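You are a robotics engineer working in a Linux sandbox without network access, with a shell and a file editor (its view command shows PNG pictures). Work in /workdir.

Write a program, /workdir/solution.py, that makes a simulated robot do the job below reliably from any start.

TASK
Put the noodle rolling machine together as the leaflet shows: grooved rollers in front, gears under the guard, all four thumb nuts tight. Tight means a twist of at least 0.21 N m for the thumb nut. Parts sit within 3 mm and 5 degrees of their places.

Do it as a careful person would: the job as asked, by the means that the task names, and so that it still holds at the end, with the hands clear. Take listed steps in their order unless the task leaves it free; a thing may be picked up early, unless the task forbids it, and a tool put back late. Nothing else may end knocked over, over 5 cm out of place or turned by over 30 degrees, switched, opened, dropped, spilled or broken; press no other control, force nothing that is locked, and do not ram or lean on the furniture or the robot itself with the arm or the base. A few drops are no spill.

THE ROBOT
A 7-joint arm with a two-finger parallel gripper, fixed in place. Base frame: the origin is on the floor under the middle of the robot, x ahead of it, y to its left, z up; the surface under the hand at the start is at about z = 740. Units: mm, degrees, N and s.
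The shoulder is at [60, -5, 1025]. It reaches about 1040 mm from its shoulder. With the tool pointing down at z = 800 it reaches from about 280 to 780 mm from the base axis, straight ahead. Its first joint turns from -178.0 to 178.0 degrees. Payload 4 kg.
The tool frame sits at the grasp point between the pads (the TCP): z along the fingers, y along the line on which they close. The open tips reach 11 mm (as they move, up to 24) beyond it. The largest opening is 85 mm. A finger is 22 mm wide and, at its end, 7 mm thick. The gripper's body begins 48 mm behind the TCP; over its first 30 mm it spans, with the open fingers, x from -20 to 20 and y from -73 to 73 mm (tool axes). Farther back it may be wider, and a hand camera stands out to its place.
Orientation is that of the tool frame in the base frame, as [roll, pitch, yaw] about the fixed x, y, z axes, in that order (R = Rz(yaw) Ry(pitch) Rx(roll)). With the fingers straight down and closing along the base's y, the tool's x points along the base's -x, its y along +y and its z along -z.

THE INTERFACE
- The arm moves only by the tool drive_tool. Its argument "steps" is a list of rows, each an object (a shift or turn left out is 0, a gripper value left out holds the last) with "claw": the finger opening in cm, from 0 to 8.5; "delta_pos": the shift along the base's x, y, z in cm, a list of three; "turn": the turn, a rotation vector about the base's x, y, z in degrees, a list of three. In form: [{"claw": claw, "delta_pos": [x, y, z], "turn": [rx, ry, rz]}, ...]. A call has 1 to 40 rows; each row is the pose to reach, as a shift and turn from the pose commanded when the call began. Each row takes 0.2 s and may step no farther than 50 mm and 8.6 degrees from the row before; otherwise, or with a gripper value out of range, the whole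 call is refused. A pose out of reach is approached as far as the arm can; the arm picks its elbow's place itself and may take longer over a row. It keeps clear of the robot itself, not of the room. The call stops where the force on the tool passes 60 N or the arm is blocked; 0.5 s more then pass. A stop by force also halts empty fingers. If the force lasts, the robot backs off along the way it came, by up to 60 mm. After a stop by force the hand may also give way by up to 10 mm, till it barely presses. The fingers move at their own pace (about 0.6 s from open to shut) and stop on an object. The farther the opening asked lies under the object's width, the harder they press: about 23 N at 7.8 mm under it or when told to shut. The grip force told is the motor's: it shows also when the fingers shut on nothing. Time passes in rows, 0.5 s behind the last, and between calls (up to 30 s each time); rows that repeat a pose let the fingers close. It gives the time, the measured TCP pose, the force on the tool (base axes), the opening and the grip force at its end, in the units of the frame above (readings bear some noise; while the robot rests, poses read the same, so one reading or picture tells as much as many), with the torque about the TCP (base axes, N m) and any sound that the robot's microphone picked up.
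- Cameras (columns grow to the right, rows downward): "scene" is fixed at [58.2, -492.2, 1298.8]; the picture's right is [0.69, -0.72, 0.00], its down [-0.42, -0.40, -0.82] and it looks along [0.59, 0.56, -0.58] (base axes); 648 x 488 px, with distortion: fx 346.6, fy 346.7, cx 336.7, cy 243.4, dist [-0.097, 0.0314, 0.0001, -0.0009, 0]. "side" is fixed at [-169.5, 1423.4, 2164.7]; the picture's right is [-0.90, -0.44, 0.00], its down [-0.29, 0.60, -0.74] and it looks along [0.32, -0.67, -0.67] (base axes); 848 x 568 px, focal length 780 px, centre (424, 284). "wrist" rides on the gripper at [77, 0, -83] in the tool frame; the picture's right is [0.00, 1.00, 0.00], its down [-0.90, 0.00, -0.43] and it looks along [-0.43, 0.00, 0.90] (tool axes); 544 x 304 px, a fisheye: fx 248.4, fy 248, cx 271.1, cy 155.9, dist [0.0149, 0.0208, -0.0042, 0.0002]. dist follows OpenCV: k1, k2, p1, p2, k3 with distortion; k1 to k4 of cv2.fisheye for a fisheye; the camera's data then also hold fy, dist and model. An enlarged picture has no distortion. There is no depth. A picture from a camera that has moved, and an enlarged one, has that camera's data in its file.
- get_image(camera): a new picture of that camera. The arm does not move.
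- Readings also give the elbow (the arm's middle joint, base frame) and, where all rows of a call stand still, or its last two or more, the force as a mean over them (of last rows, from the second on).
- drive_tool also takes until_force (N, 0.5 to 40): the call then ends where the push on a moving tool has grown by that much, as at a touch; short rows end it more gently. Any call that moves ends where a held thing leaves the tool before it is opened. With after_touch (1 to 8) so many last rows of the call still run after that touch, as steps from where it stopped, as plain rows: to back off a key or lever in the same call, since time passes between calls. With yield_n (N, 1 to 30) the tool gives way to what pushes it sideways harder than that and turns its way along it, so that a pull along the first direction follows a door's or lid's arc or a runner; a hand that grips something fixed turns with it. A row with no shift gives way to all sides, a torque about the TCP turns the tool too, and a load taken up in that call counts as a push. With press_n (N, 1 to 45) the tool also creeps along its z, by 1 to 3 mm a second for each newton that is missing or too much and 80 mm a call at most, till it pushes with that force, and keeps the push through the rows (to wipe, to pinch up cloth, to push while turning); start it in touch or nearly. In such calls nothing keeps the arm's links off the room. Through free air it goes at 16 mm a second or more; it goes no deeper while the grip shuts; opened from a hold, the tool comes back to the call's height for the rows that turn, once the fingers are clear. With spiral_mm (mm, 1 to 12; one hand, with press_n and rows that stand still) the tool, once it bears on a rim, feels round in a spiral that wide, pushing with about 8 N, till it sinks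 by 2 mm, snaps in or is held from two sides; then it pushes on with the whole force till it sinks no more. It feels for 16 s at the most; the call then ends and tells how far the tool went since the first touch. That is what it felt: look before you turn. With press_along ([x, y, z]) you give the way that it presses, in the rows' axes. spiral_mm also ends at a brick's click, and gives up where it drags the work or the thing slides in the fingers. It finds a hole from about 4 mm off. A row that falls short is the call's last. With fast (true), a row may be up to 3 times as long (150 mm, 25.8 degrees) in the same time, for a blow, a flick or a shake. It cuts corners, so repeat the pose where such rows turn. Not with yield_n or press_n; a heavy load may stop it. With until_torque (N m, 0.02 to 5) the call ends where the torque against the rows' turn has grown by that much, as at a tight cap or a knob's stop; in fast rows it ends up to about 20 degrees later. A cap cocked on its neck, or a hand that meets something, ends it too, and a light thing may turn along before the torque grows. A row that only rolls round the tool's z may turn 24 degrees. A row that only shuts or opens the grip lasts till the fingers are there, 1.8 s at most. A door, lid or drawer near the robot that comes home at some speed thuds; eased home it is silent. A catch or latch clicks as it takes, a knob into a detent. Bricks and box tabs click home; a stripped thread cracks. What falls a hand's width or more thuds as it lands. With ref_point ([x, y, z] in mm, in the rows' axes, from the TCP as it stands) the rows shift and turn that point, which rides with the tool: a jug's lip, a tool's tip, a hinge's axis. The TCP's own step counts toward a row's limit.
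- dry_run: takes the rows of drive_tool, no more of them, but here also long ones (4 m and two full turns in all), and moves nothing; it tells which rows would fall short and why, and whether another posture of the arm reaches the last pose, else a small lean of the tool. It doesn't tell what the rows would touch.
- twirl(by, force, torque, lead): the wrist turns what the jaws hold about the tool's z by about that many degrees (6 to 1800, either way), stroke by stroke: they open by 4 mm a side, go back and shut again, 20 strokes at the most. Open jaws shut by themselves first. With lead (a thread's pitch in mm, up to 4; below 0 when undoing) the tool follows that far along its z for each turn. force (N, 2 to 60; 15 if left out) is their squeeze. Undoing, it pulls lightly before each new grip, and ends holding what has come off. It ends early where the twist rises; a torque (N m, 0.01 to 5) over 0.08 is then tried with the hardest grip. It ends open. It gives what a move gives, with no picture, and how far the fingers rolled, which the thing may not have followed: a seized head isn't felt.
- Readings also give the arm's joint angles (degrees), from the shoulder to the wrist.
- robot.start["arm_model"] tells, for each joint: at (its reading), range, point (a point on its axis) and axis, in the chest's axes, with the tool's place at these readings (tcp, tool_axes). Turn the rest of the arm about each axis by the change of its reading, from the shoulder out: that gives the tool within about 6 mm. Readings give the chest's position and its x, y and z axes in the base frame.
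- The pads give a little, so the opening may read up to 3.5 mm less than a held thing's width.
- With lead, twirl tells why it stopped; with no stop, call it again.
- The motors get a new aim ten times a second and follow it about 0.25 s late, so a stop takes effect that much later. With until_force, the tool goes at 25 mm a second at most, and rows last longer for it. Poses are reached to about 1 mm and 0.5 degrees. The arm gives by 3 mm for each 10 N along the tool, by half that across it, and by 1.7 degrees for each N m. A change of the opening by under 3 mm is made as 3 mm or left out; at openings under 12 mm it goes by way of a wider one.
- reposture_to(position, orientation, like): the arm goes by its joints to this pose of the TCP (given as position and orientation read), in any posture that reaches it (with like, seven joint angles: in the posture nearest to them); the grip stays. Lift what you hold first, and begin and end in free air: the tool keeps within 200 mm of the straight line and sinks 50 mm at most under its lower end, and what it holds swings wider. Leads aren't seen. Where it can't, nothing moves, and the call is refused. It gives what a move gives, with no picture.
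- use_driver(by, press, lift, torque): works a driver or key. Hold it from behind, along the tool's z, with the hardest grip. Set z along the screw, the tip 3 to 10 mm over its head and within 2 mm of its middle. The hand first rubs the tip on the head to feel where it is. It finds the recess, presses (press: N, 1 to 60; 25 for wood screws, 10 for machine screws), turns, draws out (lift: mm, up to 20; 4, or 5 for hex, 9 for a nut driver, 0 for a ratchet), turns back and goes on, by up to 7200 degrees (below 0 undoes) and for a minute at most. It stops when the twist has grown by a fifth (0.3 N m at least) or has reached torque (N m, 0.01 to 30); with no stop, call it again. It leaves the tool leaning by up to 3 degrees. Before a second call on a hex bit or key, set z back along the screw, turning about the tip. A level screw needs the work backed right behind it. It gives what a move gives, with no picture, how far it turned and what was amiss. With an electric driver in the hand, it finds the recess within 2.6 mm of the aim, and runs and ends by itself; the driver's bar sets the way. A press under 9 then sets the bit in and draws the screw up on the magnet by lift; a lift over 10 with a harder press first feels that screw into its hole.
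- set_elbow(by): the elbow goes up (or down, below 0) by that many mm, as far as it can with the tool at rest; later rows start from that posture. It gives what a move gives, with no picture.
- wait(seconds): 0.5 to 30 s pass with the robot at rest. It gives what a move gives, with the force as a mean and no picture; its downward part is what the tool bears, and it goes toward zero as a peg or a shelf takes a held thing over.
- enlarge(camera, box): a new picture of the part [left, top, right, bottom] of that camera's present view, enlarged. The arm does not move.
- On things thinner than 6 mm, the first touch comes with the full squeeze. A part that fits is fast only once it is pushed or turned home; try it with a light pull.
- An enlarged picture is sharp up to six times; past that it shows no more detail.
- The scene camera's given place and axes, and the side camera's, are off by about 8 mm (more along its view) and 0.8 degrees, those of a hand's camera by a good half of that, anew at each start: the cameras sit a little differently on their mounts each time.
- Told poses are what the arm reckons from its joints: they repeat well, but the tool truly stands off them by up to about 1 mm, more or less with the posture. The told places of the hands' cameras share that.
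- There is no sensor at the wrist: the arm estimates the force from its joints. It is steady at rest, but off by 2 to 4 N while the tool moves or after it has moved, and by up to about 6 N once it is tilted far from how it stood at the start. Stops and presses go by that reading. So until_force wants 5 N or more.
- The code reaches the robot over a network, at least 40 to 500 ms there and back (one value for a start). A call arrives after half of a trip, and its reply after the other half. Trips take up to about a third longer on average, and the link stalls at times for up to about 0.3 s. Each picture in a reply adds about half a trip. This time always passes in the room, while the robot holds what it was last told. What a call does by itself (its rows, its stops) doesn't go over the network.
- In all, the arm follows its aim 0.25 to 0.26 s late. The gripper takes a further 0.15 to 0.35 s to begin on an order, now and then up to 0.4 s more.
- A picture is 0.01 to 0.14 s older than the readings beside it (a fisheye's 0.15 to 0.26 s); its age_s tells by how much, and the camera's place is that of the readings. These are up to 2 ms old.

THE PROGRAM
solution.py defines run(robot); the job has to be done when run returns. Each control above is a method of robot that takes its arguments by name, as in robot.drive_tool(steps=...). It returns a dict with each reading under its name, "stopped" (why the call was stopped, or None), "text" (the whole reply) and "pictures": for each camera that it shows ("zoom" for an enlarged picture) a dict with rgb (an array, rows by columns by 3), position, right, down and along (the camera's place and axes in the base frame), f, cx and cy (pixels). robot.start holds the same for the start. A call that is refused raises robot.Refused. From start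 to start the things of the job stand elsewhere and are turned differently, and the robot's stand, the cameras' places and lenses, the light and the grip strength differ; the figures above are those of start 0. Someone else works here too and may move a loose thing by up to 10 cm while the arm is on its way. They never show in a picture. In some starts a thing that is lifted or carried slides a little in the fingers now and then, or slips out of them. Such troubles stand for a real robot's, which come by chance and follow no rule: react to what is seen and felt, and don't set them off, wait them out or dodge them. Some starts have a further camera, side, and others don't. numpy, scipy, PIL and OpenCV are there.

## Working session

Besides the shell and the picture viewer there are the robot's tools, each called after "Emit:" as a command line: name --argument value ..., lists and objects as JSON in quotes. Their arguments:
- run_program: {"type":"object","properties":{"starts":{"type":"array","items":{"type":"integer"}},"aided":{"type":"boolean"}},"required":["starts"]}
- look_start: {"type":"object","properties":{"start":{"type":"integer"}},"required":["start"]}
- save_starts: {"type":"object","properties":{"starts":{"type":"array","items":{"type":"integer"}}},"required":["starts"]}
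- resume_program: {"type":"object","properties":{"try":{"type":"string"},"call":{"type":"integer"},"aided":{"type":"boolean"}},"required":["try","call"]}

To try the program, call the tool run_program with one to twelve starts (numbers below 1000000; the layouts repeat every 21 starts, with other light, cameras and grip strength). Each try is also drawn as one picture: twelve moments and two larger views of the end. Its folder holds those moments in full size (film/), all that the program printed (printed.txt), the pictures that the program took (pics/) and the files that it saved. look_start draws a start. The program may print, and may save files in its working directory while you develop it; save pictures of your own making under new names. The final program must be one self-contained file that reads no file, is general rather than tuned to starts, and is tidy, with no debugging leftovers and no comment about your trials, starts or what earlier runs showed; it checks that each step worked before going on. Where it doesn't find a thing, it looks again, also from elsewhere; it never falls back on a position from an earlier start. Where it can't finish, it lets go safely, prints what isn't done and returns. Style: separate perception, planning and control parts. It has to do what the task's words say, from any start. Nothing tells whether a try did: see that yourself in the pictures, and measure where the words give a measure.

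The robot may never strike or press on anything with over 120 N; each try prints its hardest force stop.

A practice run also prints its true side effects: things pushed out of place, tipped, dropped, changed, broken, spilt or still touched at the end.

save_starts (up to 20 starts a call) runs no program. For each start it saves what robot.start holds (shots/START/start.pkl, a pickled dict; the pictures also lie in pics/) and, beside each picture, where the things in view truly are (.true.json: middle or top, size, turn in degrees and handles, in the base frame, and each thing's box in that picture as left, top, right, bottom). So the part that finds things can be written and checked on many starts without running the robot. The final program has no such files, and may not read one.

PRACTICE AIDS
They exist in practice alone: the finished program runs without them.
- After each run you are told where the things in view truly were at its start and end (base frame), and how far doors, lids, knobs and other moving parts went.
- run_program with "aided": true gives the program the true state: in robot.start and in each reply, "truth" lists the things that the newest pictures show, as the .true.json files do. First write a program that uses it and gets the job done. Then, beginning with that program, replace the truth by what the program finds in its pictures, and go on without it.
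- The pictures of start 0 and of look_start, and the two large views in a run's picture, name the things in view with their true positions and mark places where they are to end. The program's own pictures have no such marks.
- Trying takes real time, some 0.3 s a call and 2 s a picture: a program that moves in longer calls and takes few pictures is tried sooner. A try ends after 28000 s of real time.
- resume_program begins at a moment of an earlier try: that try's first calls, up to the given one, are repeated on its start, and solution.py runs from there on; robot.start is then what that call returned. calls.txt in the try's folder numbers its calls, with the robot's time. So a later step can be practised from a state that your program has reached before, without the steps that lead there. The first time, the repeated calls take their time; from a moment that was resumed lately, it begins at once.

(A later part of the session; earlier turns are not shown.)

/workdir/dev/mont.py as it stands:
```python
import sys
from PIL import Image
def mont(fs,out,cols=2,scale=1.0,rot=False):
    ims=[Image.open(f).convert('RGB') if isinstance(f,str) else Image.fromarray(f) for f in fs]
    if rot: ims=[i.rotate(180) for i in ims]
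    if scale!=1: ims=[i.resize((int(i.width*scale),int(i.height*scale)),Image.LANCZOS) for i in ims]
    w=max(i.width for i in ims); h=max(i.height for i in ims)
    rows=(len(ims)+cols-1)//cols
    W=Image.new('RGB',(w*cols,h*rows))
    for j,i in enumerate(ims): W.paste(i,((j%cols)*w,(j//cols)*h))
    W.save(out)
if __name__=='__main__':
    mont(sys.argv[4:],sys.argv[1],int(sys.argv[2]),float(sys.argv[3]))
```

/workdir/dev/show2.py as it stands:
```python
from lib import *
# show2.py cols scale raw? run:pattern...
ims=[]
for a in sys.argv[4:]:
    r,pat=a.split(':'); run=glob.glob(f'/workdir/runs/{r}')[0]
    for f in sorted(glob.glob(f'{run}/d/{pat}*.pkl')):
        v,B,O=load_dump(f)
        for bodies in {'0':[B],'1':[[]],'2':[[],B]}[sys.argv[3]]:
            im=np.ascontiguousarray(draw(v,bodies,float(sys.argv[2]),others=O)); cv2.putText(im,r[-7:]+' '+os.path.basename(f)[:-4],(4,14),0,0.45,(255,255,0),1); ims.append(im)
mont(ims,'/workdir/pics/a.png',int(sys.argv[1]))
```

```bash
cd /workdir/src; cat d_finding.py; cat ../dev/scenes.py ../dev/x_run.py
```

```text
def camera_pose(picture):
    pose = frame(picture["position"], picture["right"], picture["down"], picture["along"])
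    pose[:3, :3] = Rotation.from_matrix(pose[:3, :3]).as_matrix()
    return pose


def fixed_view(picture):
    """The view of one of the cameras in the room."""
    matrix = np.array([[picture["f"], 0, picture["cx"]], [0, picture["f"], picture["cy"]], [0, 0, 1]])
    rgb = cv2.undistort(picture["rgb"], matrix, np.array(picture.get("dist", np.zeros(5)), float))
    return View(rgb, picture["f"], (picture["cx"], picture["cy"]), camera_pose(picture))


def grid(pose, x, y, step):
    """Points of a level grid in a frame, at the height of that frame."""
    flat = np.mgrid[x[0]:x[1]:step, y[0]:y[1]:step].reshape(2, -1).T
    return apply(pose, np.column_stack([flat, np.zeros(len(flat))]))


def find_base(view):
    """The machine's frame as a far view shows it, or None."""
    spots = grid(shift(z=BENCH_HEIGHT), (-300, 1000), (-900, 900), 7)
    pixels = view.project(spots + PLATE * Z)
    red = cv2.erode(view.paint("red"), np.ones((9, 9)))
    spots = spots[(nearest_pixel(red, pixels) > 0.5) & view.shows(spots)]
    if not len(spots):
        return None
    rests, small = [turn(Z, yaw) @ shift(z=PLATE) for yaw in range(-90, 90, 5)], coarse(BASE, view, spots.mean(0))
    found = sweep(BASE, "red", rests, small, spots, small.vacant(()))
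    if found:
        pose = fit(BASE, found[0][1], [view], found[0][1], (6, 6, 6, 0.7, 0.7, 3))
        if agreement(BASE, pose, [view]) > 0.55:
            return pose
    return None


def bench_gain(views, machine):
    """The gain for each colour that gives the bench round the base its standard colour."""
    spots = grid(machine @ shift(z=-PLATE), (-200, 150), (-260, 260), 6)
    colours = [nearest_pixel(view.rgb, view.project(spots[view.shows(spots, [(BASE, machine)])])) for view in views]
    return BENCH_COLOUR / np.median(np.vstack(colours), axis=0)


def calibrate(views, machine, spread):
    """The machine's frame and the correction of the hand camera's pose that make views of the base agree."""
    sightings = []
    for view in views:
        seen = fit(BASE, machine, [view], machine, (spread, spread, spread, 0.6, 0.6, 1.0))
        seen = fine_fit([(BASE, seen)], [view], seen, (3, 3, 3, 0.6, 0.6, 0.6)) @ seen
        if agreement(BASE, seen, [view]) > 0.5:
            tracing = Tracing(BASE, seen, view, (), 2.5)
            slopes, weights = tracing.slopes(seen), weigh(tracing, 2.5)[1]
            doubt = np.linalg.inv((slopes.T * weights) @ slopes) + np.diag([0.15, 0.15, 0.15, 0.05, 0.05, 0.05]) ** 2
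            sightings.append((view.pose, seen, np.linalg.cholesky(np.linalg.inv(doubt)).T))

    def mismatch(change):
        pose, correction = machine @ twist(change[:6]), twist(change[6:])
        errors = [root @ untwist(inverse(seen) @ camera @ inverse(correction) @ inverse(camera) @ pose)
                  for camera, seen, root in sightings]
        return np.concatenate(errors + [change[6:] / [8, 8, 8, 1, 1, 1], pose[:2, 2] / 0.002,
                                        [(pose[2, 3] - BENCH_HEIGHT - PLATE) / 1.0]])

    if len(sightings) < 4:
        return None
    solution = least_squares(mismatch, np.zeros(12), loss="soft_l1", f_scale=1.5)
    print('calib', len(sightings), len(views), np.round(solution.x, 2), 'rms', np.sqrt(np.mean(solution.fun ** 2)).round(2))  # DEV
    return machine @ twist(solution.x[:6]), twist(solution.x[6:])


def bench_limits(views, machine):
    """The ranges of x and y, in the machine's frame, that the bench top spans."""
    xs, ys = np.arange(-400, 600, 5), np.arange(-900, 900, 5)
    spots = grid(machine @ shift(z=-PLATE), (-400, 600), (-900, 900), 5)
    wood = sum(nearest_pixel(view.paint("wood"), view.project(spots)) * view.contains(view.project(spots)) for view in views)
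    wood = cv2.morphologyEx((wood.reshape(len(xs), -1) > 0.7).astype(np.uint8), cv2.MORPH_OPEN, np.ones((3, 3)))
    _, labels, stats, _ = cv2.connectedComponentsWithStats(wood)
    top = labels == 1 + stats[1:, cv2.CC_STAT_AREA].argmax()
    return xs[top.sum(1) > 25][[0, -1]], ys[top.sum(0) > 20][[0, -1]]


def find_leaflet(views, machine):
    """The pose of the leaflet's board, which leans behind the base."""
    lean = turn(Y, 29)
    rim = np.vstack([np.linspace((0, -1, 0), (0, 1, 0), 24)] + [np.linspace((0, s, 0), (0, s, 1), 12) for s in SIGNS])
    inner, outer = (apply(lean, rim * [0, 210 - inset, 100] + [0, 0, inset]) for inset in (5, -5))
    spots = grid(machine @ shift(z=-PLATE), (120, 280), (-120, 120), 3)
    best = (-np.inf, None)
    for yaw in range(-8, 9):
        rest, merit = frame((0, 0, 0), *(machine @ turn(Z, yaw))[:3, :3].T), 0
        for view, (points, colour) in itertools.product(views, ((inner, "pale"), (outer, "wood"))):
            pixels = view.project(spots[:, None] + apply(rest, points))
            merit = merit + ((nearest_pixel(view.paint(colour), pixels) - 0.5) * view.contains(pixels)).sum(1)
        best = max(best, (merit.max(), moved(rest, spots[merit.argmax()])), key=lambda item: item[0])
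    return fit(LEAFLET, best[1] @ lean, views, best[1], (4, 4, 0.7, 0.1, 1, 1))


def level_frame(pose):
    """The upright frame at a pose's origin that is turned as the pose is."""
    return shift(*place_of(pose)) @ turn(Z, bearing(pose[:3, 0]))


def sightings(kind, pose, views, others):
    """The three views at most that show most of a thing."""
    shares = [view.shows(skin_in_sight(kind.shape, pose, view.eye, 40)[0], others).mean() for view in views]
    return [views[k] for k in np.argsort(shares)[::-1][:3] if shares[k] > max(0.3, 0.6 * max(shares))]


def likeness(kind, pose, views, others):
    """The agreement of a thing with the views, with extra weight on what tells it from its like."""
    merit = agreement(kind.shape, pose, views, others)
    if kind.telltale is not None:
        support = np.concatenate([edge_support(kind.telltale, pose, view, others) for view in views])
        merit *= 0.6 + 0.4 * (support.mean() if len(support) > 10 else 0.5)
    return merit


def refit(thing, views, others):
    """Refines the pose of a resting thing, and gives its likeness."""
    thing.pose = fit(thing.kind.shape, thing.pose, views, level_frame(thing.pose), thing.play, others)
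    return likeness(thing.kind, thing.pose, views, others)


def fit_in_hand(kind, pose, view, tool):
    """The refined pose of a held part, and its agreement; a part that has slid is searched for more widely."""
    best = fit(kind.shape, pose, [view], tool, (1.5, 0.5, 1.0, 0.5, 0.5 if kind is NUT else 1.5, 0.5))
    merit = agreement(kind.shape, best, [view]) + 0.08
    down = unit(tool[:3, :3] @ (-Z @ tool[:3, :3] * [1, 0, 1]))
    for tilt, sunk in itertools.product(both_ways(10), (0, 8, 16, 24)):
        if merit < 0.85:
            guess = moved(tool @ turn(Y, tilt) @ inverse(tool) @ pose, sunk * down)
            wide = fit(kind.shape, guess, [view], tool, (4, 0.5, 4, 0.7, 5, 0.7))
            best, merit = max((best, merit), (wide, agreement(kind.shape, wide, [view])), key=lambda item: item[1])
    return best, merit


def guesses(kind, rests, views, area, others, beneath):
    """Rough poses of a kind, with their merits, in an area (a level frame and its ranges of x and y)."""
    shape, found = kind.shape, []
    for view in views:
        view = coarse(shape, view, place_of(area[0]))
        grain, vacant = view.grain(place_of(area[0])), view.vacant(others) * view.vacant(beneath, kind.colour)
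        spots = grid(*area, 2 * grain)
        mask = cv2.morphologyEx((view.paint(kind.colour) > 0.5) * vacant, cv2.MORPH_OPEN, np.ones((3, 3)))
        reach = 2 * int((75 if kind is RACK else 0.15 * shape.radius + 4) / grain) + 1
        pixels = view.project(spots + Z * apply(rests[0], shape.middle)[2] * 1.5)
        spots = spots[(nearest_pixel(cv2.dilate(mask, np.ones((reach, reach))), pixels) > 0) & view.contains(pixels)]
        yaws = spaced(0, kind.period, np.degrees((7 if beneath else 4.5) * grain / shape.radius))
        turned = [turn(Z, yaw) @ rest for rest in rests for yaw in (yaws[:1] if kind is NUT and abs(rest[2, 2]) > 0.99 else yaws)]
        if len(spots):
            found += sweep(shape, kind.colour, turned, view, spots, vacant)
    return found


def search(kind, rests, views, areas, count, others, beneath=()):
    """Things of a kind that the views show in some areas, the likeliest first.

    They lie beside the other things, or perched on those that are beneath.
    """
    shape, tried, found = kind.shape, [], []
    rough = [guess for area in areas for guess in guesses(kind, rests, views, area, others, beneath)]
    others = [*others, *beneath]
    for merit, pose in sorted(rough, key=lambda item: -item[0]):
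        if merit < 0.75 or len(tried) >= 2 * count + (25 if beneath else 5):
            break
        if all(abs(old[2, 3] - pose[2, 3]) > 4 or
               shape.distance(apply(inverse(old) @ pose, shape.sketch)).max() > 0.1 * shape.radius + 2 for old in tried):
            tried.append(pose)
            thing, seen_in = Thing(kind, pose, perched=bool(beneath)), sightings(kind, pose, views, others)
            if seen_in:
                thing.merit = refit(thing, seen_in, others)
                explained = np.mean([shape.outline(apply(inverse(thing.pose), view.eye))[2].sum() for view in seen_in])
                found.append((thing.merit * explained ** 0.3, thing))
    return [thing for _, thing in sorted(found, key=lambda item: -item[0])]
DEBUG = []  # DEV


class Scene:
    """What is known of the bench: the machine, the fixtures and the parts."""

    def __init__(self, machine):
        self.machine, self.parts, self.holders = machine, [], []
        self.last_seen, self.unreviewed, self.misses = {}, [], []
        self.limits = np.array([[-300, 340], [-650, 650]])
        self.leaflet, self.unseen = None, [((140, 400), (-350, 300), (0, 290)), ((-300, 400), (-700, 700), (0, 100))]

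    @property
    def bench(self):
        return level_frame(self.machine) @ shift(z=-PLATE)

    def bodies(self, *without):
        """Everything that stands on the bench, as (shape, pose) pairs."""
        things = [thing.body for thing in self.parts + self.holders if thing not in without]
        return [(BASE, self.machine)] + [(LEAFLET, self.leaflet)] * (self.leaflet is not None) + things

    def obstacles(self, *without):
        """Everything that the hand must keep clear of, but for the bench top."""
        room = [(WALL, self.bench @ shift(self.limits[0, 1])), ROBOT_STAND]
        return self.bodies(*without) + room + [(block_of_room(*box), self.machine) for box in self.unseen]

    def surroundings(self, *without):
        return self.obstacles(*without) + [(BENCH, self.bench)]

    def inland(self, points):
        """How far points are from the bench's edge."""
        local = apply(inverse(self.bench), points)[..., :2]
        return np.minimum(local - self.limits[:, 0], self.limits[:, 1] - local).min(-1)

    def drop_risk(self, points):
        """How bad it is to lose a part at these points: high up, over the machine, or near the bench's edge."""
        local = apply(inverse(self.bench), points)
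        beside = np.max(np.abs(local[:, :2]) - [75, 95], axis=1)
        return 20 * rise(self.inland(points), 90, 0) + 3 * rise(beside, 30, 0) + local[:, 2] / 60

    def assembly(self, *without):
        return [(BASE, self.machine)] + [part.body for part in self.parts if part.fitted and part not in without]

    def loose(self, kind=None):
        return [part for part in self.parts if not part.fitted and kind in (None, part.kind)]

    def missing(self, kind):
        return kind.count - sum(thing.kind is kind for thing in self.parts + self.holders)

    def chart(self, views):
        """Finds the bench's edges and the leaflet in views from above."""
        self.limits, self.leaflet = np.array(bench_limits(views, self.machine)), find_leaflet(views, self.machine)
        self.unseen = []

    def area_round(self, point, reach):
        """The part of the bench round a point: a level frame and its ranges of x and y."""
        middle = np.clip(apply(inverse(self.bench), point)[:2], self.limits[:, 0] + 60, self.limits[:, 1] - 60)
        return self.bench @ shift(*middle), *np.clip(self.limits - middle[:, None], -reach, reach)

    def forget(self, part, last_seen):
        self.parts.remove(part)
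        self.last_seen[part.kind] = last_seen
        self.unreviewed.append(last_seen)

    def plausible(self, thing):
        """Whether a thing can be where it seems to be: on the bench, in free room, and not twice looked for in vain."""
        behind, aside, _ = apply(inverse(level_frame(self.leaflet)), thing.middle)
        return (self.inland(thing.middle) > 5 and (behind < 15 or abs(aside) > 205)
                and sum(np.linalg.norm((thing.pose - miss)[:3, 2:] * [40, 1]) < 20 for miss in self.misses) < 2
                and all(np.linalg.norm(thing.middle - other.middle) > 15 for other in self.parts if other.kind is thing.kind)
                and (thing.kind in (RACK, STAND) or clearance(*thing.body, self.bodies(), 0.0) > -4))

    def admit(self, found, least):
        """Takes over the things found that match well enough, as long as some are missing; gives the new parts."""
        known = len(self.parts)
        for thing in found:
            DEBUG.append((thing.kind.name, thing.merit, self.plausible(thing), thing))  # DEV
            if thing.merit > least and self.missing(thing.kind) and self.plausible(thing):
                (self.parts if thing.kind in PARTS else self.holders).append(thing)
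                note('  found', thing.kind.name, thing.middle, thing.kind.rank(thing.pose), thing.perched, 'm%d' % (100 * thing.merit)) if self.last_seen else None  # DEV
        return self.parts[known:]

    def prune(self, views):
        """Forgets the loose parts that the views don't show in their places."""
        for part in self.loose():
            others, points = self.bodies(part), apply(part.pose, part.kind.shape.sketch)
            seen_in = [view for view in views if view.shows(points, others).mean() > 0.7][:3]
            if seen_in and likeness(part.kind, part.pose, seen_in, others) < 0.4 and refit(part, seen_in, others) < 0.45:
                note('  gone', part.kind.name, part.middle)  # DEV
                self.forget(part, part.middle)

    def find_flat(self, views, area, fallen):
        """Searches an area of the bench for what is missing, and gives the parts found."""
        found = []
        for kind in PARTS[:7] + [RACK, STAND] * (not self.parts) + PARTS[7:]:
            if self.missing(kind):
                rests = sum(kind.rests, []) if fallen or kind is WHEEL else kind.rests[0]
                found += self.admit(search(kind, rests, views, [area], self.missing(kind), self.bodies()), 0.55 if fallen else 0.45)
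        return found

    def search_perched(self, kind, views, areas):
        beside = [(LEAFLET, self.leaflet)] + [part.body for part in self.loose()]
        return search(kind, kind.leaning, views, areas, self.missing(kind), beside,
                      self.assembly() + [holder.body for holder in self.holders])

    def find_perched(self, views, area):
        """Searches just over an area, and on the machine, for missing parts that lean or lie on something."""
        levels = ([(area[0] @ shift(z=height), *area[1:]) for height in (3, 15)]
                  + [(self.machine @ shift(z=height), (-90, 100), (-125, 115)) for height in (45, 70, 90, 110)])
        return [part for kind in PARTS if self.missing(kind) for part in self.admit(self.search_perched(kind, views, levels), 0.62)]

    def reconsider(self, part, views):
        """Puts in a part's stead what close views show of its kind there, flat or perched; that may be nothing."""
        self.parts.remove(part)
        kind, lowest = part.kind, apply(part.pose, part.kind.shape.sketch)[:, 2].min()
        flat, *raised = ((shift(*part.middle[:2], height), (-25, 25), (-25, 25))
                         for height in (self.bench[2, 3], lowest - 8, lowest, lowest + 8))
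        found = search(kind, sum(kind.rests, []), views, [flat], 1, self.bodies()) + self.search_perched(kind, views, raised)
        part.merit = refit(part, views, self.bodies())
        if not self.admit(sorted(found + [part], key=lambda thing: 0.05 * thing.perched - thing.merit), 0.65):
            self.misses += [part.pose] * 2

    def local_correction(self, view, near, hidden_by):
        """The small motion that takes the assembly to where a close view shows it."""
        pivot = shift(*near) @ turn(Z, bearing(self.machine[:3, 0]))
        coarse_view = view.shrunk(int(np.clip(0.25 / view.grain(near) + 0.5, 1, 3)))
        return fine_fit(self.assembly(), [coarse_view], pivot, (0.6, 0.6, 0.3, 0.03, 0.03, 0.12), hidden_by,
                        reaches=(8, 6, 4, 3, 2.5))


def knurl_angle(view, pose):
    """How far a thumb nut is turned, within the angle between two ridges of its knurl."""
    angles = np.radians(bearing(view.eye - place_of(pose)) + np.arange(-51.5, 51.5, 0.5))
    radii = np.linspace(13, 15, 12)[:, None]
    rim = np.stack(np.broadcast_arrays(radii * np.cos(angles), radii * np.sin(angles), NUT_TOP - 0.5), -1)
    shade = cv2.remap(view.tone.mean(2), view.project(rim + place_of(pose)).astype(np.float32), None, cv2.INTER_LINEAR).min(0)
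    shade = shade - np.polyval(np.polyfit(angles, shade, 2), angles)
    return np.degrees(np.angle(shade @ np.exp(1j * KNURL_RIDGES * angles))) / KNURL_RIDGES
from lib import *
KK={k.name:k for k in PARTS+[RACK,STAND]}
def from_state(f):
    d=pickle.load(open(f,'rb')); sc=Scene(d['machine']); sc.limits,sc.leaflet,sc.unseen=d['limits'],d['leaflet'],[]
    sc.parts=[Thing(KK[n],p,ft) for n,p,ft in d['parts']]; sc.holders=[Thing(KK[n],p) for n,p,ft in d['holders']]
    seats=seats_of_leaflet()
    for s,i in zip(seats,d['seats']): s.part=None if i is None else sc.parts[i]
    return sc,seats,d
def scene_of(i):
    fs=[f for f in glob.glob(f'/workdir/runs/*_start*/s/*.pkl') if int(f.split('_start')[1].split('/')[0])%21==i and 20<int(os.path.basename(f)[:-4])<48]
    if fs: return from_state(sorted(fs)[-1])[0]
    if os.path.exists(f'found{i}.pkl'):
        d=pickle.load(open(f'found{i}.pkl','rb')); sc=Scene(level_frame(d['M'])); sc.limits=np.array([d['xr'],d['yr']]); sc.leaflet=d['leaflet']; sc.unseen=[]
        for n,T in d['things']: (sc.holders if KK[n] in(RACK,STAND) else sc.parts).append(Thing(KK[n],T))
        return sc
def top(sc,extra=(),s=0.42):
    im=np.full((int(900*s),int(1400*s),3),255,np.uint8); B=inverse(sc.bench)
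    px=lambda P:(np.stack([700-apply(B,P)[:,1],500-apply(B,P)[:,0]],1)*s).astype(np.int32)
    for sh,T,c in [(a,b,(0,0,0)) for a,b in sc.bodies()]+[(a,b,(255,0,0)) for a,b in extra]:
        for so in (sh.solids[:1] if sh is LEAFLET else sh.solids): cv2.polylines(im,[cv2.convexHull(px(apply(T,so.wire(10))))],True,c,1)
    (x0,x1),(y0,y1)=sc.limits; cv2.polylines(im,[px(apply(sc.bench,[(x0,y0,0),(x0,y1,0),(x1,y1,0),(x1,y0,0)]))],True,(0,150,0),1)
    c=px(SHOULDER[None])[0]
    for r in(720,900): cv2.circle(im,tuple(map(int,c)),int(r*s),(0,0,255),1)
    return im
if __name__=='__main__':
    ims=[]
    for i in range(21):
        sc=scene_of(i)
        if sc is None: print(i,'none'); continue
        w=sc.loose(WHEEL)[0]; print(i,len(sc.parts),'wheel bench xy',apply(inverse(sc.bench),place_of(w.pose)),'axis',w.pose[:3,0],'z',w.pose[:3,2],'rel az %.0f'%wrap(bearing(w.pose[:3,0])-bearing(w.middle-SHOULDER)),sc.limits.ravel())
        if i in (0,1,2,7,9,14,17,19,6):
            im=top(sc); cv2.putText(im,str(i),(5,20),0,0.7,(255,0,0),2); ims.append(im)
    mont(ims,'/workdir/pics/a.png',3)
def run(robot):
    robot=Counted(robot); job=None
    try:
        if RESUME: job=load_state(robot,RESUME); JOB.append(job)
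        else:
            job=Job(robot); JOB.append(job); job.measure_base(); job.survey()
        for seat in job.seats:
            if seat.part is None:
                save_state(job); job.fill(seat)
        save_state(job); note('ALL DONE')
    except Exception as e:
        note(traceback.format_exc()[-900:]); print('END',seat.name if job and job.scene and job.scene.parts else '',repr(e)[:150])
    job.finish()
    final_truth(robot,job)
```

```bash
cd /workdir/runs/032_start8; grep -n "" log.txt | sed -n '/236 left bar/,$p' | cut -c1-260 | head -70; ls d | tr '\n' ' ' | cut -c1-2000; echo; ls s | tr '\n' ' '; ls ../032_start15/s
```

```text
001_41_survey.pkl 002_41_survey.pkl 003_41_survey.pkl 004_41_survey.pkl 005_41_survey.pkl 006_41_survey.pkl 007_41_survey.pkl 008_41_survey.pkl 009_44_see.pkl 010_50_hold.pkl 011_51_machine.pkl 012_62_inspect.pkl 013_65_see.pkl 014_71_hold.pkl 015_72_machine.pkl 016_82_inspect.pkl 017_86_see.pkl 018_92_hold.pkl 019_93_machine.pkl 020_100_inspect.pkl 021_104_see.pkl 022_110_hold.pkl 023_111_machine.pkl 024_121_inspect.pkl 025_125_see.pkl 026_131_hold.pkl 027_132_machine.pkl 028_141_inspect.pkl 029_145_see.pkl 030_152_hold.pkl 031_153_machine.pkl 032_162_inspect.pkl 033_165_see.pkl 034_172_hold.pkl 035_173_machine.pkl 036_178_inspect.pkl 037_182_see.pkl 038_188_hold.pkl 039_189_machine.pkl 040_200_inspect.pkl 041_203_see.pkl 042_210_hold.pkl 043_211_machine.pkl 044_218_inspect.pkl 045_221_see.pkl 046_227_hold.pkl 047_228_machine.pkl 048_236_inspect.pkl 049_239_see.pkl 050_245_hold.pkl 051_246_machine.pkl 052_255_inspect.pkl 053_257_inspect.pkl 054_260_inspect.pkl 055_262_inspect.pkl 056_264_inspect.pkl 057_266_inspect.pkl 058_271_review.pkl 059_271_review.pkl 060_281_examine.pkl 061_281_examine.pkl 062_281_examine.pkl 063_281_examine.pkl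 064_284_see.pkl 065_291_hold.pkl 066_292_machine.pkl 067_301_inspect.pkl 

100.pkl 121.pkl 141.pkl 162.pkl 178.pkl 200.pkl 218.pkl 236.pkl 301.pkl 41.pkl 62.pkl 82.pkl 42.pkl
```

```bash
cd /workdir/runs/032_start8; sed -n '/left bar <-/,$p' log.txt | cut -c1-240 | head -60; cat track.txt | tail -20 | cut -c1-300; sed -n 236,256p calls.txt | cut -c1-250; cd ../../dev; python show2.py 3 0.5 2 032_start8:239 032_start8:245 032_start8:246
```

```text
[236] left bar <- clamp bar [398.63 273.78 745.85] seat w 17.8 31.8 lean 0 skew 0 t 558.9
[239]   see clamp bar 0.92 [ 0.28  0.41 -0.12 -0.03 -0.    0.26]
[241]   at grasp [ 0.06  0.44 -0.46  0.01  0.05  0.2 ] None
[242]   closed 18.0 33.8 [ 0.27  0.52 -0.86  0.01  0.15  0.3 ] [ 0.1 -1.6  0.6]
[245]   hold 0.59 [21.22 -0.03  4.15  0.23  7.76  0.88] width 18.0 F [-0.8 -0.2  0.2]
[246]   machine [-0.22  0.18 -0.08  0.02 -0.01  0.01]
[251]   aimed [-0.11 -0.21  0.04  0.65 -0.07 -0.25]
[252]     push left -0.4 off [ 1.38 -0.01  0.25] F [1.2 0.5 2.2] None
[255]   inspect 0.00 [-0.    0.76 -0.03  0.   -0.   -0.26]
[257]   inspect 0.00 [ 3.65  0.57 -0.02 -0.   -0.    0.12]
[260]   inspect 0.00 [-5.33  2.   -0.06 -0.    0.    0.05]
[260] SETBACK the left bar isn't seen in its place
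[262]   inspect 0.00 [-5.33 -2.47 -0.07 -0.    0.   -0.09]
[264]   inspect 0.00 [ 3.52  0.3  -0.03 -0.   -0.    0.18]
[266]   inspect 0.00 [-5.58  1.77 -0.07  0.    0.    0.15]
[271]   gone hand wheel [267.07 628.62 780.7 ]
[271]   found hand wheel [236.36 605.86 754.19] 2 False m93
[271]   found clamp bar [320.44 639.19 793.61] 0 True m97
[281]   found clamp bar [320.41 639.4  793.84] 0 True m80
[281]   review [297.96 551.52 854.05] missing []
[281] left bar <- clamp bar [286.47 358.54 745.87] seat w 17.8 31.8 lean 0 skew 0 t 670.3
[284]   see clamp bar 0.93 [-0.78  0.44 -0.18 -0.05 -0.    0.05]
[286]   at grasp [ 0.19 -0.1  -0.19 -0.    0.06 -0.05] None
[287]   closed 18.0 34.0 [ 0.18 -0.19 -0.49 -0.    0.06 -0.05] [-0.7 -0.4  0.6]
[291]   hold 1.06 [ 0.09 -0.01 -0.17  0.06  0.17 -0.01] width 18.0 F [-1.1  0.9 -2.3]
[292]   machine [-0.14 -0.01  0.13  0.02 -0.09 -0.02]
[297]   aimed [ 0.54  0.34 -0.22 -0.08  0.03  0.09]
[298]     push left 0.6 off [-0.39 -0.66 -0.58] F [ 0.5 -0.5  5.9] None
[301]   inspect 0.97 [-0.77 -0.42  0.02  0.01  0.    0.12]
[301] Traceback (most recent call last):
  File "solution.py", line 2443, in run
    save_state(job); job.fill(seat)
                     ~~~~~~~~^^^^^^
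  File "solution.py", line 2324, in fill
    self.advance(seat)
    ~~~~~~~~~~~~^^^^^^
  File "solution.py", line 2309, in advance
    raise Impasse(f"no way is found to fetch the {seat.name}")
<run_path>.Impasse: no way is found to fetch the right bar

[306] TRUTH n=16 bias [-0.2 -0.2 -0.1] [('left bar', [321.0, 639.0, 794.0]), ('gear guard', [769.0, 382.0, 786.0]), ('feed table', [235.0, 844.0, 771.0]), ('hand wheel', [236.0, 605.0, 754.0]), ('front right nut', [508.0, 133.0, 747.0])]
97 lower front roller [-0.8 -0.2  1.1] -45.0
118 lower rear roller [-0.  -0.2  1. ] -45.0
138 upper front roller [ 0.6 -0.1  1.1] -45.0
139 upper front roller [-0.1 -0.9  1.1] -45.0
159 drive roller [0.  0.4 1. ] -45.0
160 drive roller [ 0.7 -0.3  1. ] -45.0
253 drive roller [0.  0.4 1. ] -45.0
236 559.1 s enlarge
237 561.0 s drive_tool
238 564.1 s drive_tool
239 564.4 s enlarge
240 566.5 s drive_tool
241 569.4 s drive_tool
242 571.3 s drive_tool
243 573.0 s drive_tool
244 577.7 s drive_tool
245 578.1 s enlarge
246 579.0 s enlarge
247 581.8 s drive_tool
248 583.1 s drive_tool
249 584.6 s drive_tool
250 585.8 s drive_tool
251 587.0 s drive_tool
252 592.6 s drive_tool
253 594.7 s drive_tool
254 596.5 s drive_tool
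255 596.8 s enlarge
256 599.9 s drive_toolTraceback (most recent call last):
  File "/workdir/dev/show2.py", line 10, in <module>
    mont(ims,'/workdir/pics/a.png',int(sys.argv[1]))
    ~~~~^^^^^^^^^^^^^^^^^^^^^^^^^^^^^^^^^^^^^^^^^^^^
  File "/workdir/dev/mont.py", line 7, in mont
    w=max(i.width for i in ims); h=max(i.height for i in ims)
ValueError: max() iterable argument is empty
```

View /workdir/pics/a.png

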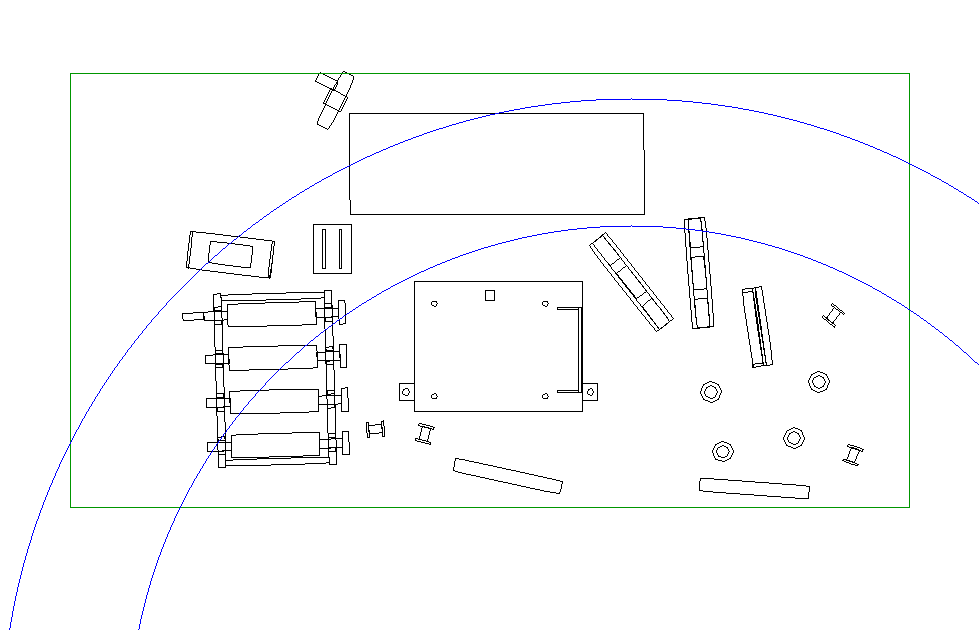

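```bash
cd /workdir/dev; cat show2.py; cat lib.py; ls; 
```

```text
from lib import *
# show2.py cols scale raw? run:pattern...
ims=[]
for a in sys.argv[4:]:
    r,pat=a.split(':'); run=glob.glob(f'/workdir/runs/{r}')[0]
    for f in sorted(glob.glob(f'{run}/d/{pat}*.pkl')):
        v,B,O=load_dump(f)
        for bodies in {'0':[B],'1':[[]],'2':[[],B]}[sys.argv[3]]:
            im=np.ascontiguousarray(draw(v,bodies,float(sys.argv[2]),others=O)); cv2.putText(im,r[-7:]+' '+os.path.basename(f)[:-4],(4,14),0,0.45,(255,255,0),1); ims.append(im)
mont(ims,'/workdir/pics/a.png',int(sys.argv[1]))
import glob,pickle,sys,time,json,os
import numpy as np
sys.path.insert(0,'/workdir/dev')
for f in sorted(glob.glob('/workdir/src/[a-y]_*.py')): exec(compile(open(f).read(),f,'exec'))
from mont import mont
np.set_printoptions(precision=2,suppress=True,linewidth=160)
def draw(v,items,scale=1.0,flip=True,others=()):
    im=cv2.resize(v.rgb,None,fx=scale,fy=scale,interpolation=cv2.INTER_CUBIC)
    for sh,T in items:
        P,_,sil,_=sh.outline(apply(inverse(T),v.eye)); P=apply(T,P); ok=v.shows(P,others)
        for u,s in zip((v.project(P[ok])+0.5)*scale-0.5,sil[ok]):
            cv2.circle(im,(int(u[0]*16),int(u[1]*16)),11,(0,255,255) if s else (0,0,255),-1,cv2.LINE_AA,4)
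    return im[::-1,::-1].copy() if flip else im
def truth(i):
    T={}
    for f in glob.glob(f'/workdir/shots/{i}/pics/*.true.json'):
        for k in json.load(open(f))['things']: T[(k['name'],tuple(k['centre']))]=k
    return list(T.values())
def fixed_view(p):
    K=np.array([[p['f'],0,p['cx']],[0,p['f'],p['cy']],[0,0,1]])
    rgb=cv2.undistort(p['rgb'],K,np.array(p['dist'])) if 'dist' in p else p['rgb']
    return View(rgb,p['f'],(p['cx'],p['cy']),frame(p['position'],p['right'],p['down'],p['along']))
def ortho(v,T,xr,yr,z,s=1.0):
    A,B=np.meshgrid(np.arange(yr[1],yr[0],-1/s),np.arange(xr[1],xr[0],-1/s))
    m=v.project(apply(T,np.stack([B,A,np.full_like(A,z)],-1))).astype(np.float32)
    return cv2.remap(v.rgb,m,None,cv2.INTER_LINEAR)
def load_survey(path):
    d=pickle.load(open(path,'rb'))
    d['views']=[View(rgb,f,c,pose,[(hand_shape(85),tool)],d['gain']) for rgb,f,c,pose,tool in d['views']]
    return d
SH={'side frame':frame_shape(),'clamp bar':bar_shape(),'bearing block':block_shape(),'thumb nut':nut_shape(),'grooved roller':roller_shape('brass'),'smooth roller':roller_shape('grey'),'drive roller':roller_shape('grey',True),'gear guard':guard_shape(),'feed table':feed_table_shape(),'hand wheel':wheel_shape()}
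def truth_poses(i):
    out=[]
    for k in truth(i):
        sh=SH[k['name']]; out.append((k['name'],shift(*k['centre'])@turn(Z,k['yaw'])@shift(*-sh.middle)))
    return out
def surveys():
    out={}
    for f in sorted(glob.glob('/workdir/runs/*/survey.pkl')): out[int(f.split('start')[1].split('/')[0])]=f
    return out
BYNAME={k.name:k.shape for k in PARTS+[RACK,STAND]}; BYNAME.update(base=BASE,leaflet=LEAFLET)
def load_dump(f):
    d=pickle.load(open(f,'rb')); v=View(cv2.imdecode(d['png'],1),d['f'],d['c'],d['pose'],[(hand_shape(round(d['opening'])),d['tool'])],d['gain'])
    return v,[(BYNAME[n],p) for n,p in d['bodies']],[(BYNAME[n],p) for n,p in d['others']]
def note(*a): pass
def dump(*a): pass
b.sh
ba.py
base.py
base_fit.pkl
bases.pkl
build.py
chk.py
e1.py
e2.py
e3.py
e4.py
e5.py
e6.py
ed.py
fit_base.py
fit_parts.py
found0.pkl
found1.pkl
found14.pkl
found17.pkl
found19.pkl
found2.pkl
found4.pkl
found5.pkl
found7.pkl
found8.pkl
lib.py
log12.pkl
mont.py
o1.txt
o2.txt
rect.py
scenes.py
show.py
show2.py
sumlog.py
t1.py
t2.py
t3.py
t4.py
t5.py
t6.py
t_19.py
t_base.py
t_det.py
t_dims.py
t_g.py
t_g2.py
t_knurl.py
t_lay.py
t_mem.py
t_mount.py
t_nut.py
t_plan.py
t_rev.py
t_roll.py
t_score.py
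x_cfg.py
x_dev.py
x_elbow.py
x_exp.py
x_noise.py
x_run.py
x_survey.py
```

```bash
cd /workdir/dev; python show2.py 2 0.7 2 032_start8:049 032_start8:050 032_start8:065 032_start8:052
```

```text
(no output)
```

View /workdir/pics/a.png

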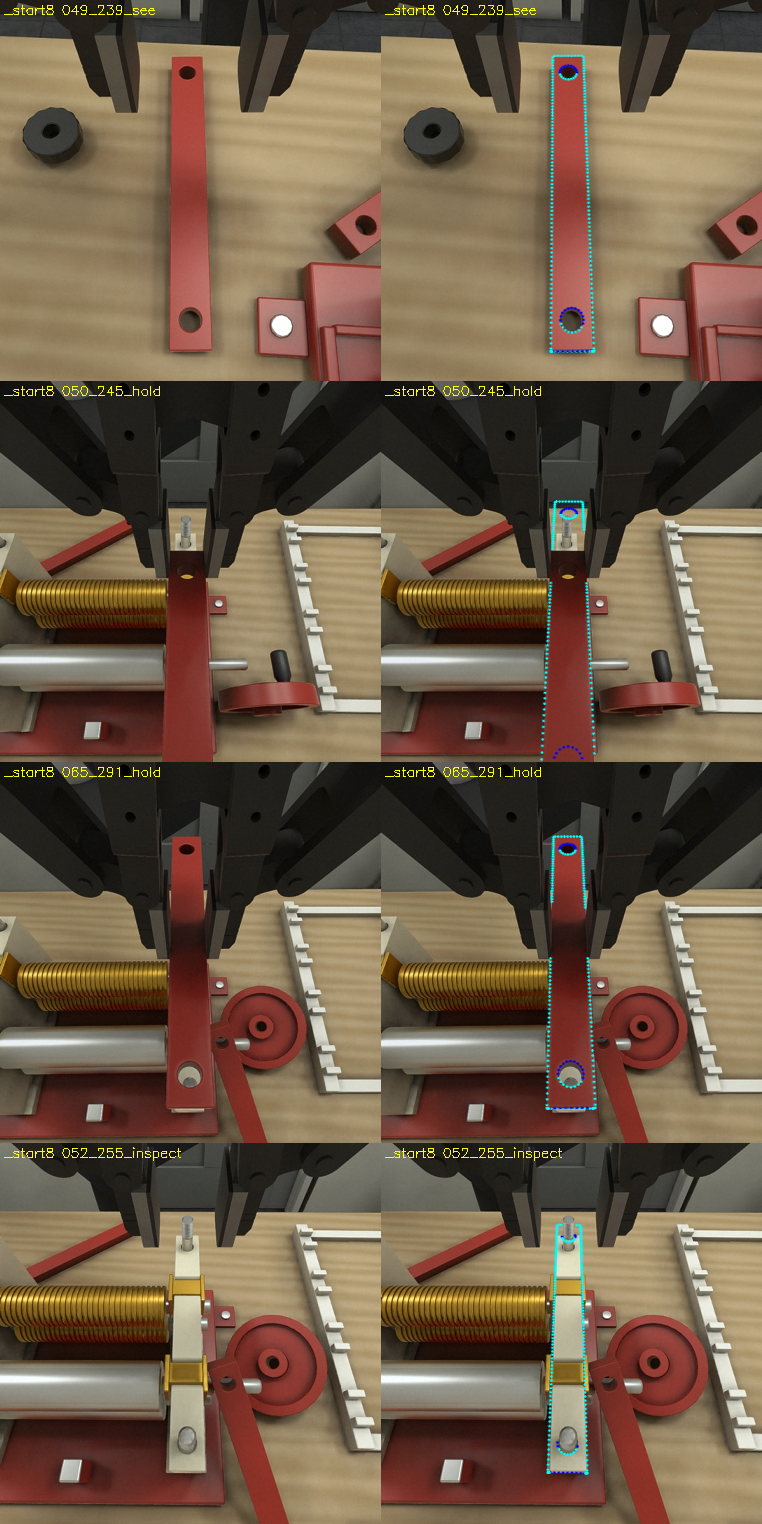

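```bash
cd /workdir/src; cat e_reach.py g_arm.py
```

```text
# ======================================================================================
# Planning: reach, paths and viewpoints
# ======================================================================================

SHOULDER = np.array([60.0, 0.0, 1025.0])
UPPER_ARM, FOREARM, WRIST_TO_TCP = 420.8, 314.4, 309.5
OUTWARD = frame((0, 0, 0), X, -Y, -Z)


def corner_angle(a, b, opposite):
    return math.acos(max(-1.0, min(1.0, (a * a + b * b - opposite ** 2) / (2 * a * b))))


class Posture:
    """How the arm, elbow up, reaches a tool pose."""

    def __init__(self, tool):
        self.wrist = place_of(tool) - WRIST_TO_TCP * tool[:3, 2]
        offset = self.wrist - SHOULDER
        self.stretch, self.radius = math.hypot(*offset), math.hypot(*offset[:2])
        azimuth, slope = math.atan2(offset[1], offset[0]), math.atan2(self.radius, offset[2])
        upper = slope - corner_angle(UPPER_ARM, self.stretch, FOREARM)
        fore = slope + corner_angle(FOREARM, self.stretch, UPPER_ARM)
        out = np.array([math.cos(azimuth), math.sin(azimuth), 0.0])
        self.elbow = SHOULDER + UPPER_ARM * (math.sin(upper) * out + math.cos(upper) * Z)
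        local = np.array([math.cos(fore) * out - math.sin(fore) * Z, (-out[1], out[0], 0.0),
                          math.sin(fore) * out + math.cos(fore) * Z]) @ tool[:3, :3]
        self.joints = np.degrees([azimuth, upper, 0.0, fore - upper, -math.atan2(local[1, 2], local[0, 2]),
                                  math.acos(min(local[2, 2], 1.0)), math.atan2(local[2, 1], local[2, 0])])

    def wrist_strain(self):
        """0 for an easy pose, 1 where the wrist is nearly straight or swung far round."""
        return max(0.0, (35 - self.joints[5]) / 20, (abs(self.joints[4]) - 70) / 55)

    def strain(self):
        """0 for an easy pose, 1 at the limit of a joint or of the reach."""
        limits = [(self.stretch, 660, 722), (self.radius, 230, 150), (self.stretch, 330, 265),
                  (self.joints[5], 100, 114), (abs(self.joints[6]), 120, 165), (self.joints[1], 14, 4)]
        return max(self.wrist_strain(), *((value - easy) / (limit - easy) for value, easy, limit in limits))

    def links(self):
        """Points on the middle lines of the upper arm and the forearm."""
        return np.vstack([np.linspace(self.elbow, end, 6) for end in (self.wrist, (self.elbow + SHOULDER) / 2)])


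def stance_of(tool, roll=None):
    """A pose as its offset from the shoulder, two leans, and a twist that is unwound as the last joint is."""
    offset = place_of(tool) - SHOULDER
    local = turn(Z, -bearing(offset)) @ tool
    lean = unit(np.cross(local[:3, 2], Z)) * angle_between(-Z, local[:3, 2])
    roll = Posture(tool).joints[6] if roll is None else roll
    spin = roll + wrap(bearing((turn(lean, -1.0) @ local)[:3, 0]) - roll)
    return np.r_[offset, lean[:2], spin]


def pose_of(stance):
    return (shift(*SHOULDER + stance[:3]) @ turn(Z, bearing(stance)) @ turn([*stance[3:5], 0], 1.0)
            @ turn(Z, stance[5]) @ OUTWARD)


def home_pose(tool, lean=0.0):
    """A pose high in free air, in the direction of a given one; the tool may lean outward about the wrist."""
    home = pose_of(np.r_[400 * heading(np.clip(bearing(stance_of(tool)), -45, 45)) + 95 * Z, 0, 0, 0])
    return home @ shift(z=-WRIST_TO_TCP) @ turn(Y, lean) @ shift(z=WRIST_TO_TCP)


def stances_through(corners):
    """Stances on the straight ways between some, about a finger's width apart."""
    legs = [corners[:1]]
    for a, b in zip(corners, corners[1:]):
        turning = np.linalg.norm((b - a)[3:5]) + abs(b[5] + bearing(b) - a[5] - bearing(a))
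        legs.append(np.linspace(a, b, int(np.ceil(max(np.linalg.norm((b - a)[:3]), 3 * turning) / 22)) + 1)[1:])
    return np.vstack(legs)


def routes(first, last):
    """Ways from one stance to another: low and then up, or up, across and down; some pass with the tool upright."""
    def placed(stance, height, radius=np.inf):
        scale = min(1.0, radius / np.hypot(*stance[:2]))
        return np.r_[scale * stance[:2], max(height, stance[2]), stance[3:]]

    back = (first - last)[:2]
    for lift, short, side in itertools.product((0, 30, 70), (130, 200, 280), (0, -45, 45)):
        if np.linalg.norm(back) > short and last[2] > first[2] + lift:
            below = np.r_[last[:2] + short * heading(bearing(back) + side)[:2], first[2] + lift, last[3:]]
            yield [first, placed(first, below[2]), below, placed(below, last[2]), last]
    for lift, radius in itertools.product((-300, -40, 0, 40, 90, 150, 230, 320), (1000, 650, 520, 400)):
        height = max(first[2], last[2]) + lift
        a, b = placed(first, height, radius), placed(last, height, radius)
        middle = (a + b) / 2
        middle[:2] = unit(middle[:2]) * (np.hypot(*a[:2]) + np.hypot(*b[:2])) / 2
        upright = placed(middle, height, 560) * [1, 1, 1, 0, 0, 1]
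        for step, via in itertools.product((30, 1000), ([], [middle], [upright])):
            up, down = (placed(end, min(height, end[2] + step)) for end in (first, last))
            yield [first, up, a, *via, b, down, last]


def open_room(poses, cloud, obstacles, enough):
    """The least room, roughly, that a cloud of points in the tool frame and the arm keep over the poses."""
    points = np.vstack([apply(pose, cloud) for pose in poses])
    links = np.vstack([Posture(pose).links() for pose in poses])
    for shape, there in obstacles:
        enough = shape.nearest(apply(inverse(there), points), enough)
        if shape is not ROBOT_STAND[0]:
            enough = shape.nearest(apply(inverse(there), links), enough + 55) - 55
    return enough


def hand_cloud(opening):
    return np.vstack([hand_shape(round(opening)).sketch, WRIST.sketch])


def way_out(tool, direction, cloud, obstacles, least=0.0):
    """The pose after a straight retreat into free air, or as far as the reach allows."""
    best = tool
    for distance in np.arange(10, 200, 10):
        pose = moved(tool, distance * direction)
        if Posture(pose).stretch > max(724, Posture(tool).stretch):
            break
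        best = pose
        if distance >= least and open_room([pose], cloud, obstacles, 24.0) >= 24.0:
            break
    return best


def plan_path(start, roll, goal, cloud, obstacles, risk):
    """The cheapest route that keeps clear of the obstacles, and if it can, of the wrist's dead point.

    The risk adds to the cost of a route's points.
    """
    ends = [Posture(start), Posture(goal)]
    wanted = min(open_room([pose], cloud, obstacles, 30.0) for pose in (start, goal)) - 2
    longest, steepest = max(722, *(end.stretch + 1 for end in ends)), min(4, ends[0].joints[1] - 1)
    hardest = max(1.15, *(end.wrist_strain() + 0.05 for end in ends))
    ways = [stances_through(corners) for corners in routes(stance_of(start, roll), stance_of(goal))]
    costs = [len(way) + np.abs(np.diff(way[:, :3], axis=0)).sum() / 1000 + risk(SHOULDER + way[:, :3]).sum() for way in ways]
    best = (min(wanted - 3, 8), None)
    for k in np.unique(np.round(costs, 3), return_index=True)[1]:
        poses = [start] + [pose_of(stance) for stance in ways[k][1:-1]] + [goal]
        postures = [Posture(pose) for pose in poses]
        smooth = max(posture.wrist_strain() for posture in postures) < hardest
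        if (all(250 < posture.stretch < longest and posture.joints[1] > steepest for posture in postures)
                and (smooth or best[0] < wanted) and open_room(poses[::5], cloud, obstacles, 30.0) >= best[0]):
            room = min(open_room(poses, cloud, obstacles, 30.0), wanted)
            if room == wanted and smooth:
                return poses
            best = max(best, (room, poses), key=lambda item: item[0])
    return best[1]


def viewpoint(mount, point, distance, side, slant, aim):
    """The tool pose whose camera looks at a point from a side (a bearing), slanted from the vertical.

    The line of sight makes the angle aim with the fingers.
    """
    tool = turn(Z, side) @ turn(Y, slant - aim) @ OUTWARD
    eye = point + distance * (turn(Z, side) @ turn(Y, slant))[:3, 2]
    return moved(tool, eye - apply(tool, place_of(mount)))


def best_viewpoint(mount, point, options, cloud, obstacles):
    """The cheapest reachable and clear one of (cost, distance, side, slant, aim)."""
    tools = [(cost, viewpoint(mount, point, *option)) for cost, *option in options]
    rated = [(cost + Posture(tool).strain(), tool) for cost, tool in tools if Posture(tool).strain() < 0.95]
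    for _, tool in sorted(rated, key=lambda item: item[0]):
        if open_room([tool], cloud, obstacles, 25.0) >= 25.0:
            return tool
    return None


# ======================================================================================
# Control: the arm and its cameras
# ======================================================================================

class Setback(Exception):
    """A step didn't go as planned; the job looks again and tries anew."""


class Impasse(Exception):
    """The job can't go on."""


def straight(start, goal, step=10.0):
    """Poses on the straight way between two poses."""
    rotation = untwist(goal @ inverse(start))[3:]
    count = int(max(gap(start, goal)[0], 3 * np.linalg.norm(rotation)) / step) + 2
    return [between_poses(start, goal, part) for part in np.linspace(0, 1, count)]


def between_poses(a, b, part):
    pose = turn(untwist(b @ inverse(a))[3:], part) @ a
    pose[:3, 3] = a[:3, 3] + part * (b[:3, 3] - a[:3, 3])
    return pose


def paced(poses, speed):
    """One pose for each row along a path, starting and ending gently; the speed is in mm a row."""
    steps = [max(distance / speed, angle / min(8.0, speed / 2)) for distance, angle in map(gap, poses, poses[1:])]
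    run = np.r_[0.0, np.cumsum(steps)]
    ramp = max(1.0, speed / 12)
    for count in itertools.count(1):
        shares = np.minimum(1.0, np.minimum(np.arange(1, count + 1), np.arange(count, 0, -1)) / ramp)
        if shares.sum() >= run[-1]:
            break
    places = np.interp(np.cumsum(shares) * run[-1] / shares.sum(), run + 1e-9 * np.arange(len(run)), np.arange(len(run)))
    legs = np.minimum(places.astype(int), len(poses) - 2)
    return [between_poses(poses[leg], poses[leg + 1], place - leg) for leg, place in zip(legs, places)]


class Arm:
    """Moves the tool to poses in the base frame."""

    def __init__(self, robot):
        self.robot, self.reply = robot, robot.start

    @property
    def tool(self):
        pose = shift(*self.reply["position"])
        pose[:3, :3] = Rotation.from_euler("xyz", self.reply["orientation"], degrees=True).as_matrix()
        return pose

    @property
    def opening(self):
        return float(np.clip(self.reply["gripper_width"], 0, 85))

    @property
    def roll(self):
        return self.reply["joint angles"][6]

    @property
    def drift(self):
        """How far the joints are from the posture with the elbow up."""
        return np.abs(self.reply["joint angles"] - Posture(self.tool).joints).max()

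    @property
    def force(self):
        return np.array(self.reply["force"])

    @property
    def lost_hold(self):
        return "left the tool" in (self.reply["stopped"] or "")

    def drive(self, poses, opening=None, **options):
        """Runs one row for each pose; tells whether all were run."""
        before = self.tool
        for first in range(0, len(poses), 40):
            rows = [{"delta_pos": list((place_of(pose) - place_of(before)) / 10),
                     "turn": list(np.round(untwist(pose @ inverse(before))[3:], 4))} for pose in poses[first:first + 40]]
            if opening is not None:
                rows[0]["claw"] = float(np.clip(opening, 0, 85)) / 10
            self.reply = self.robot.drive_tool(steps=rows, **options)
            if self.reply["stopped"]:
                return False
            before = poses[first + len(rows) - 1]
        return True

    def follow(self, path, speed=44.0, **options):
        return self.drive(paced(path, speed) + [path[-1]] * 2, **options) and max(gap(self.tool, path[-1])) < 4

    def line(self, goal, speed=30.0, **options):
        return self.follow(straight(self.tool, goal), speed, **options)

    def slide(self, by, speed, **options):
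        """Shifts the tool without turning it."""
        count, tool = int(np.ceil(np.linalg.norm(by) / speed)), self.tool
        return self.drive([moved(tool, by * min(1.0, row / max(count, 1))) for row in range(1, count + 2)], **options)

    def aim(self, goal, point):
        """Goes to a pose nearby, and corrects until a point that rides with the tool is where that pose puts it."""
        if not self.line(goal, 12.0, until_force=8):
            return
        for _ in range(2):
            if gap(self.tool, goal)[1] > 0.27:
                self.line(goal, 12.0)
        for _ in range(4):
            error = apply(goal, point) - apply(self.tool, point)
            if np.linalg.norm(error) > 0.42:
                self.slide(error, 2.0)

    def feel_in(self, way):
        """Feels round for the hole while pressing lightly along a way."""
        self.drive([self.tool] * 3, press_n=8, spiral_mm=3, press_along=list(way))

    def spin(self, angle, opening, sink=0.0):
        """Sets the fingers, and then turns the upright tool clockwise as it sinks."""
        tool = self.tool
        shares = np.r_[0, spanning(0, 1, 23.5 / max(abs(angle), 1)), 1]
        return self.drive([moved(turn(-Z, share * angle) @ moved(tool, -place_of(tool)), place_of(tool) - share * sink * Z)
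                           for share in shares], opening)

    def set_opening(self, opening):
        self.drive([self.tool] * 3, opening)

    def raise_elbow(self):
        self.reply = self.robot.set_elbow(by=150)

    def reposture(self):
        """Brings the joints into the posture with the elbow up; tells whether they can get there."""
        try:
            self.reply = self.robot.reposture_to(position=self.reply["position"], orientation=self.reply["orientation"],
                                                 like=Posture(self.tool).joints.tolist())
        except self.robot.Refused:
            return False
        return True


class HandCamera:
    """Takes enlarged pictures with the camera on the wrist."""

    def __init__(self, arm):
        self.arm, self.lens = arm, arm.reply["pictures"]["wrist"]
        self.mount, self.gain = inverse(arm.tool) @ camera_pose(self.lens), 1.0

    def pixel(self, direction):
        matrix = np.array([[self.lens["f"], 0, self.lens["cx"]], [0, self.lens["fy"], self.lens["cy"]], [0, 0, 1]])
        flat = np.array([[direction[:2] / max(direction[2], 1e-3)]])
        return cv2.fisheye.distortPoints(flat, matrix, np.array(self.lens["dist"], float))[0, 0]

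    def picture(self, point, radius):
        """A view of what lies within a radius of a point."""
        tool = self.arm.tool
        direction = apply(inverse(tool @ self.mount), point)
        half = max(self.lens["f"] * np.arctan2(radius, np.linalg.norm(direction)), 24)
        size = np.array(self.lens["rgb"].shape[1::-1])
        middle = np.clip(self.pixel(direction), 20, size - 20)
        box = np.r_[np.maximum(middle - half, 0), np.minimum(middle + half, size)]
        zoom = self.arm.robot.enlarge(camera="wrist", box=[int(edge) for edge in box])["pictures"]["zoom"]
        return View(zoom["rgb"], zoom["f"], (zoom["cx"], zoom["cy"]), tool @ self.mount,
                    [(hand_shape(round(self.arm.opening)), tool)], self.gain)
```

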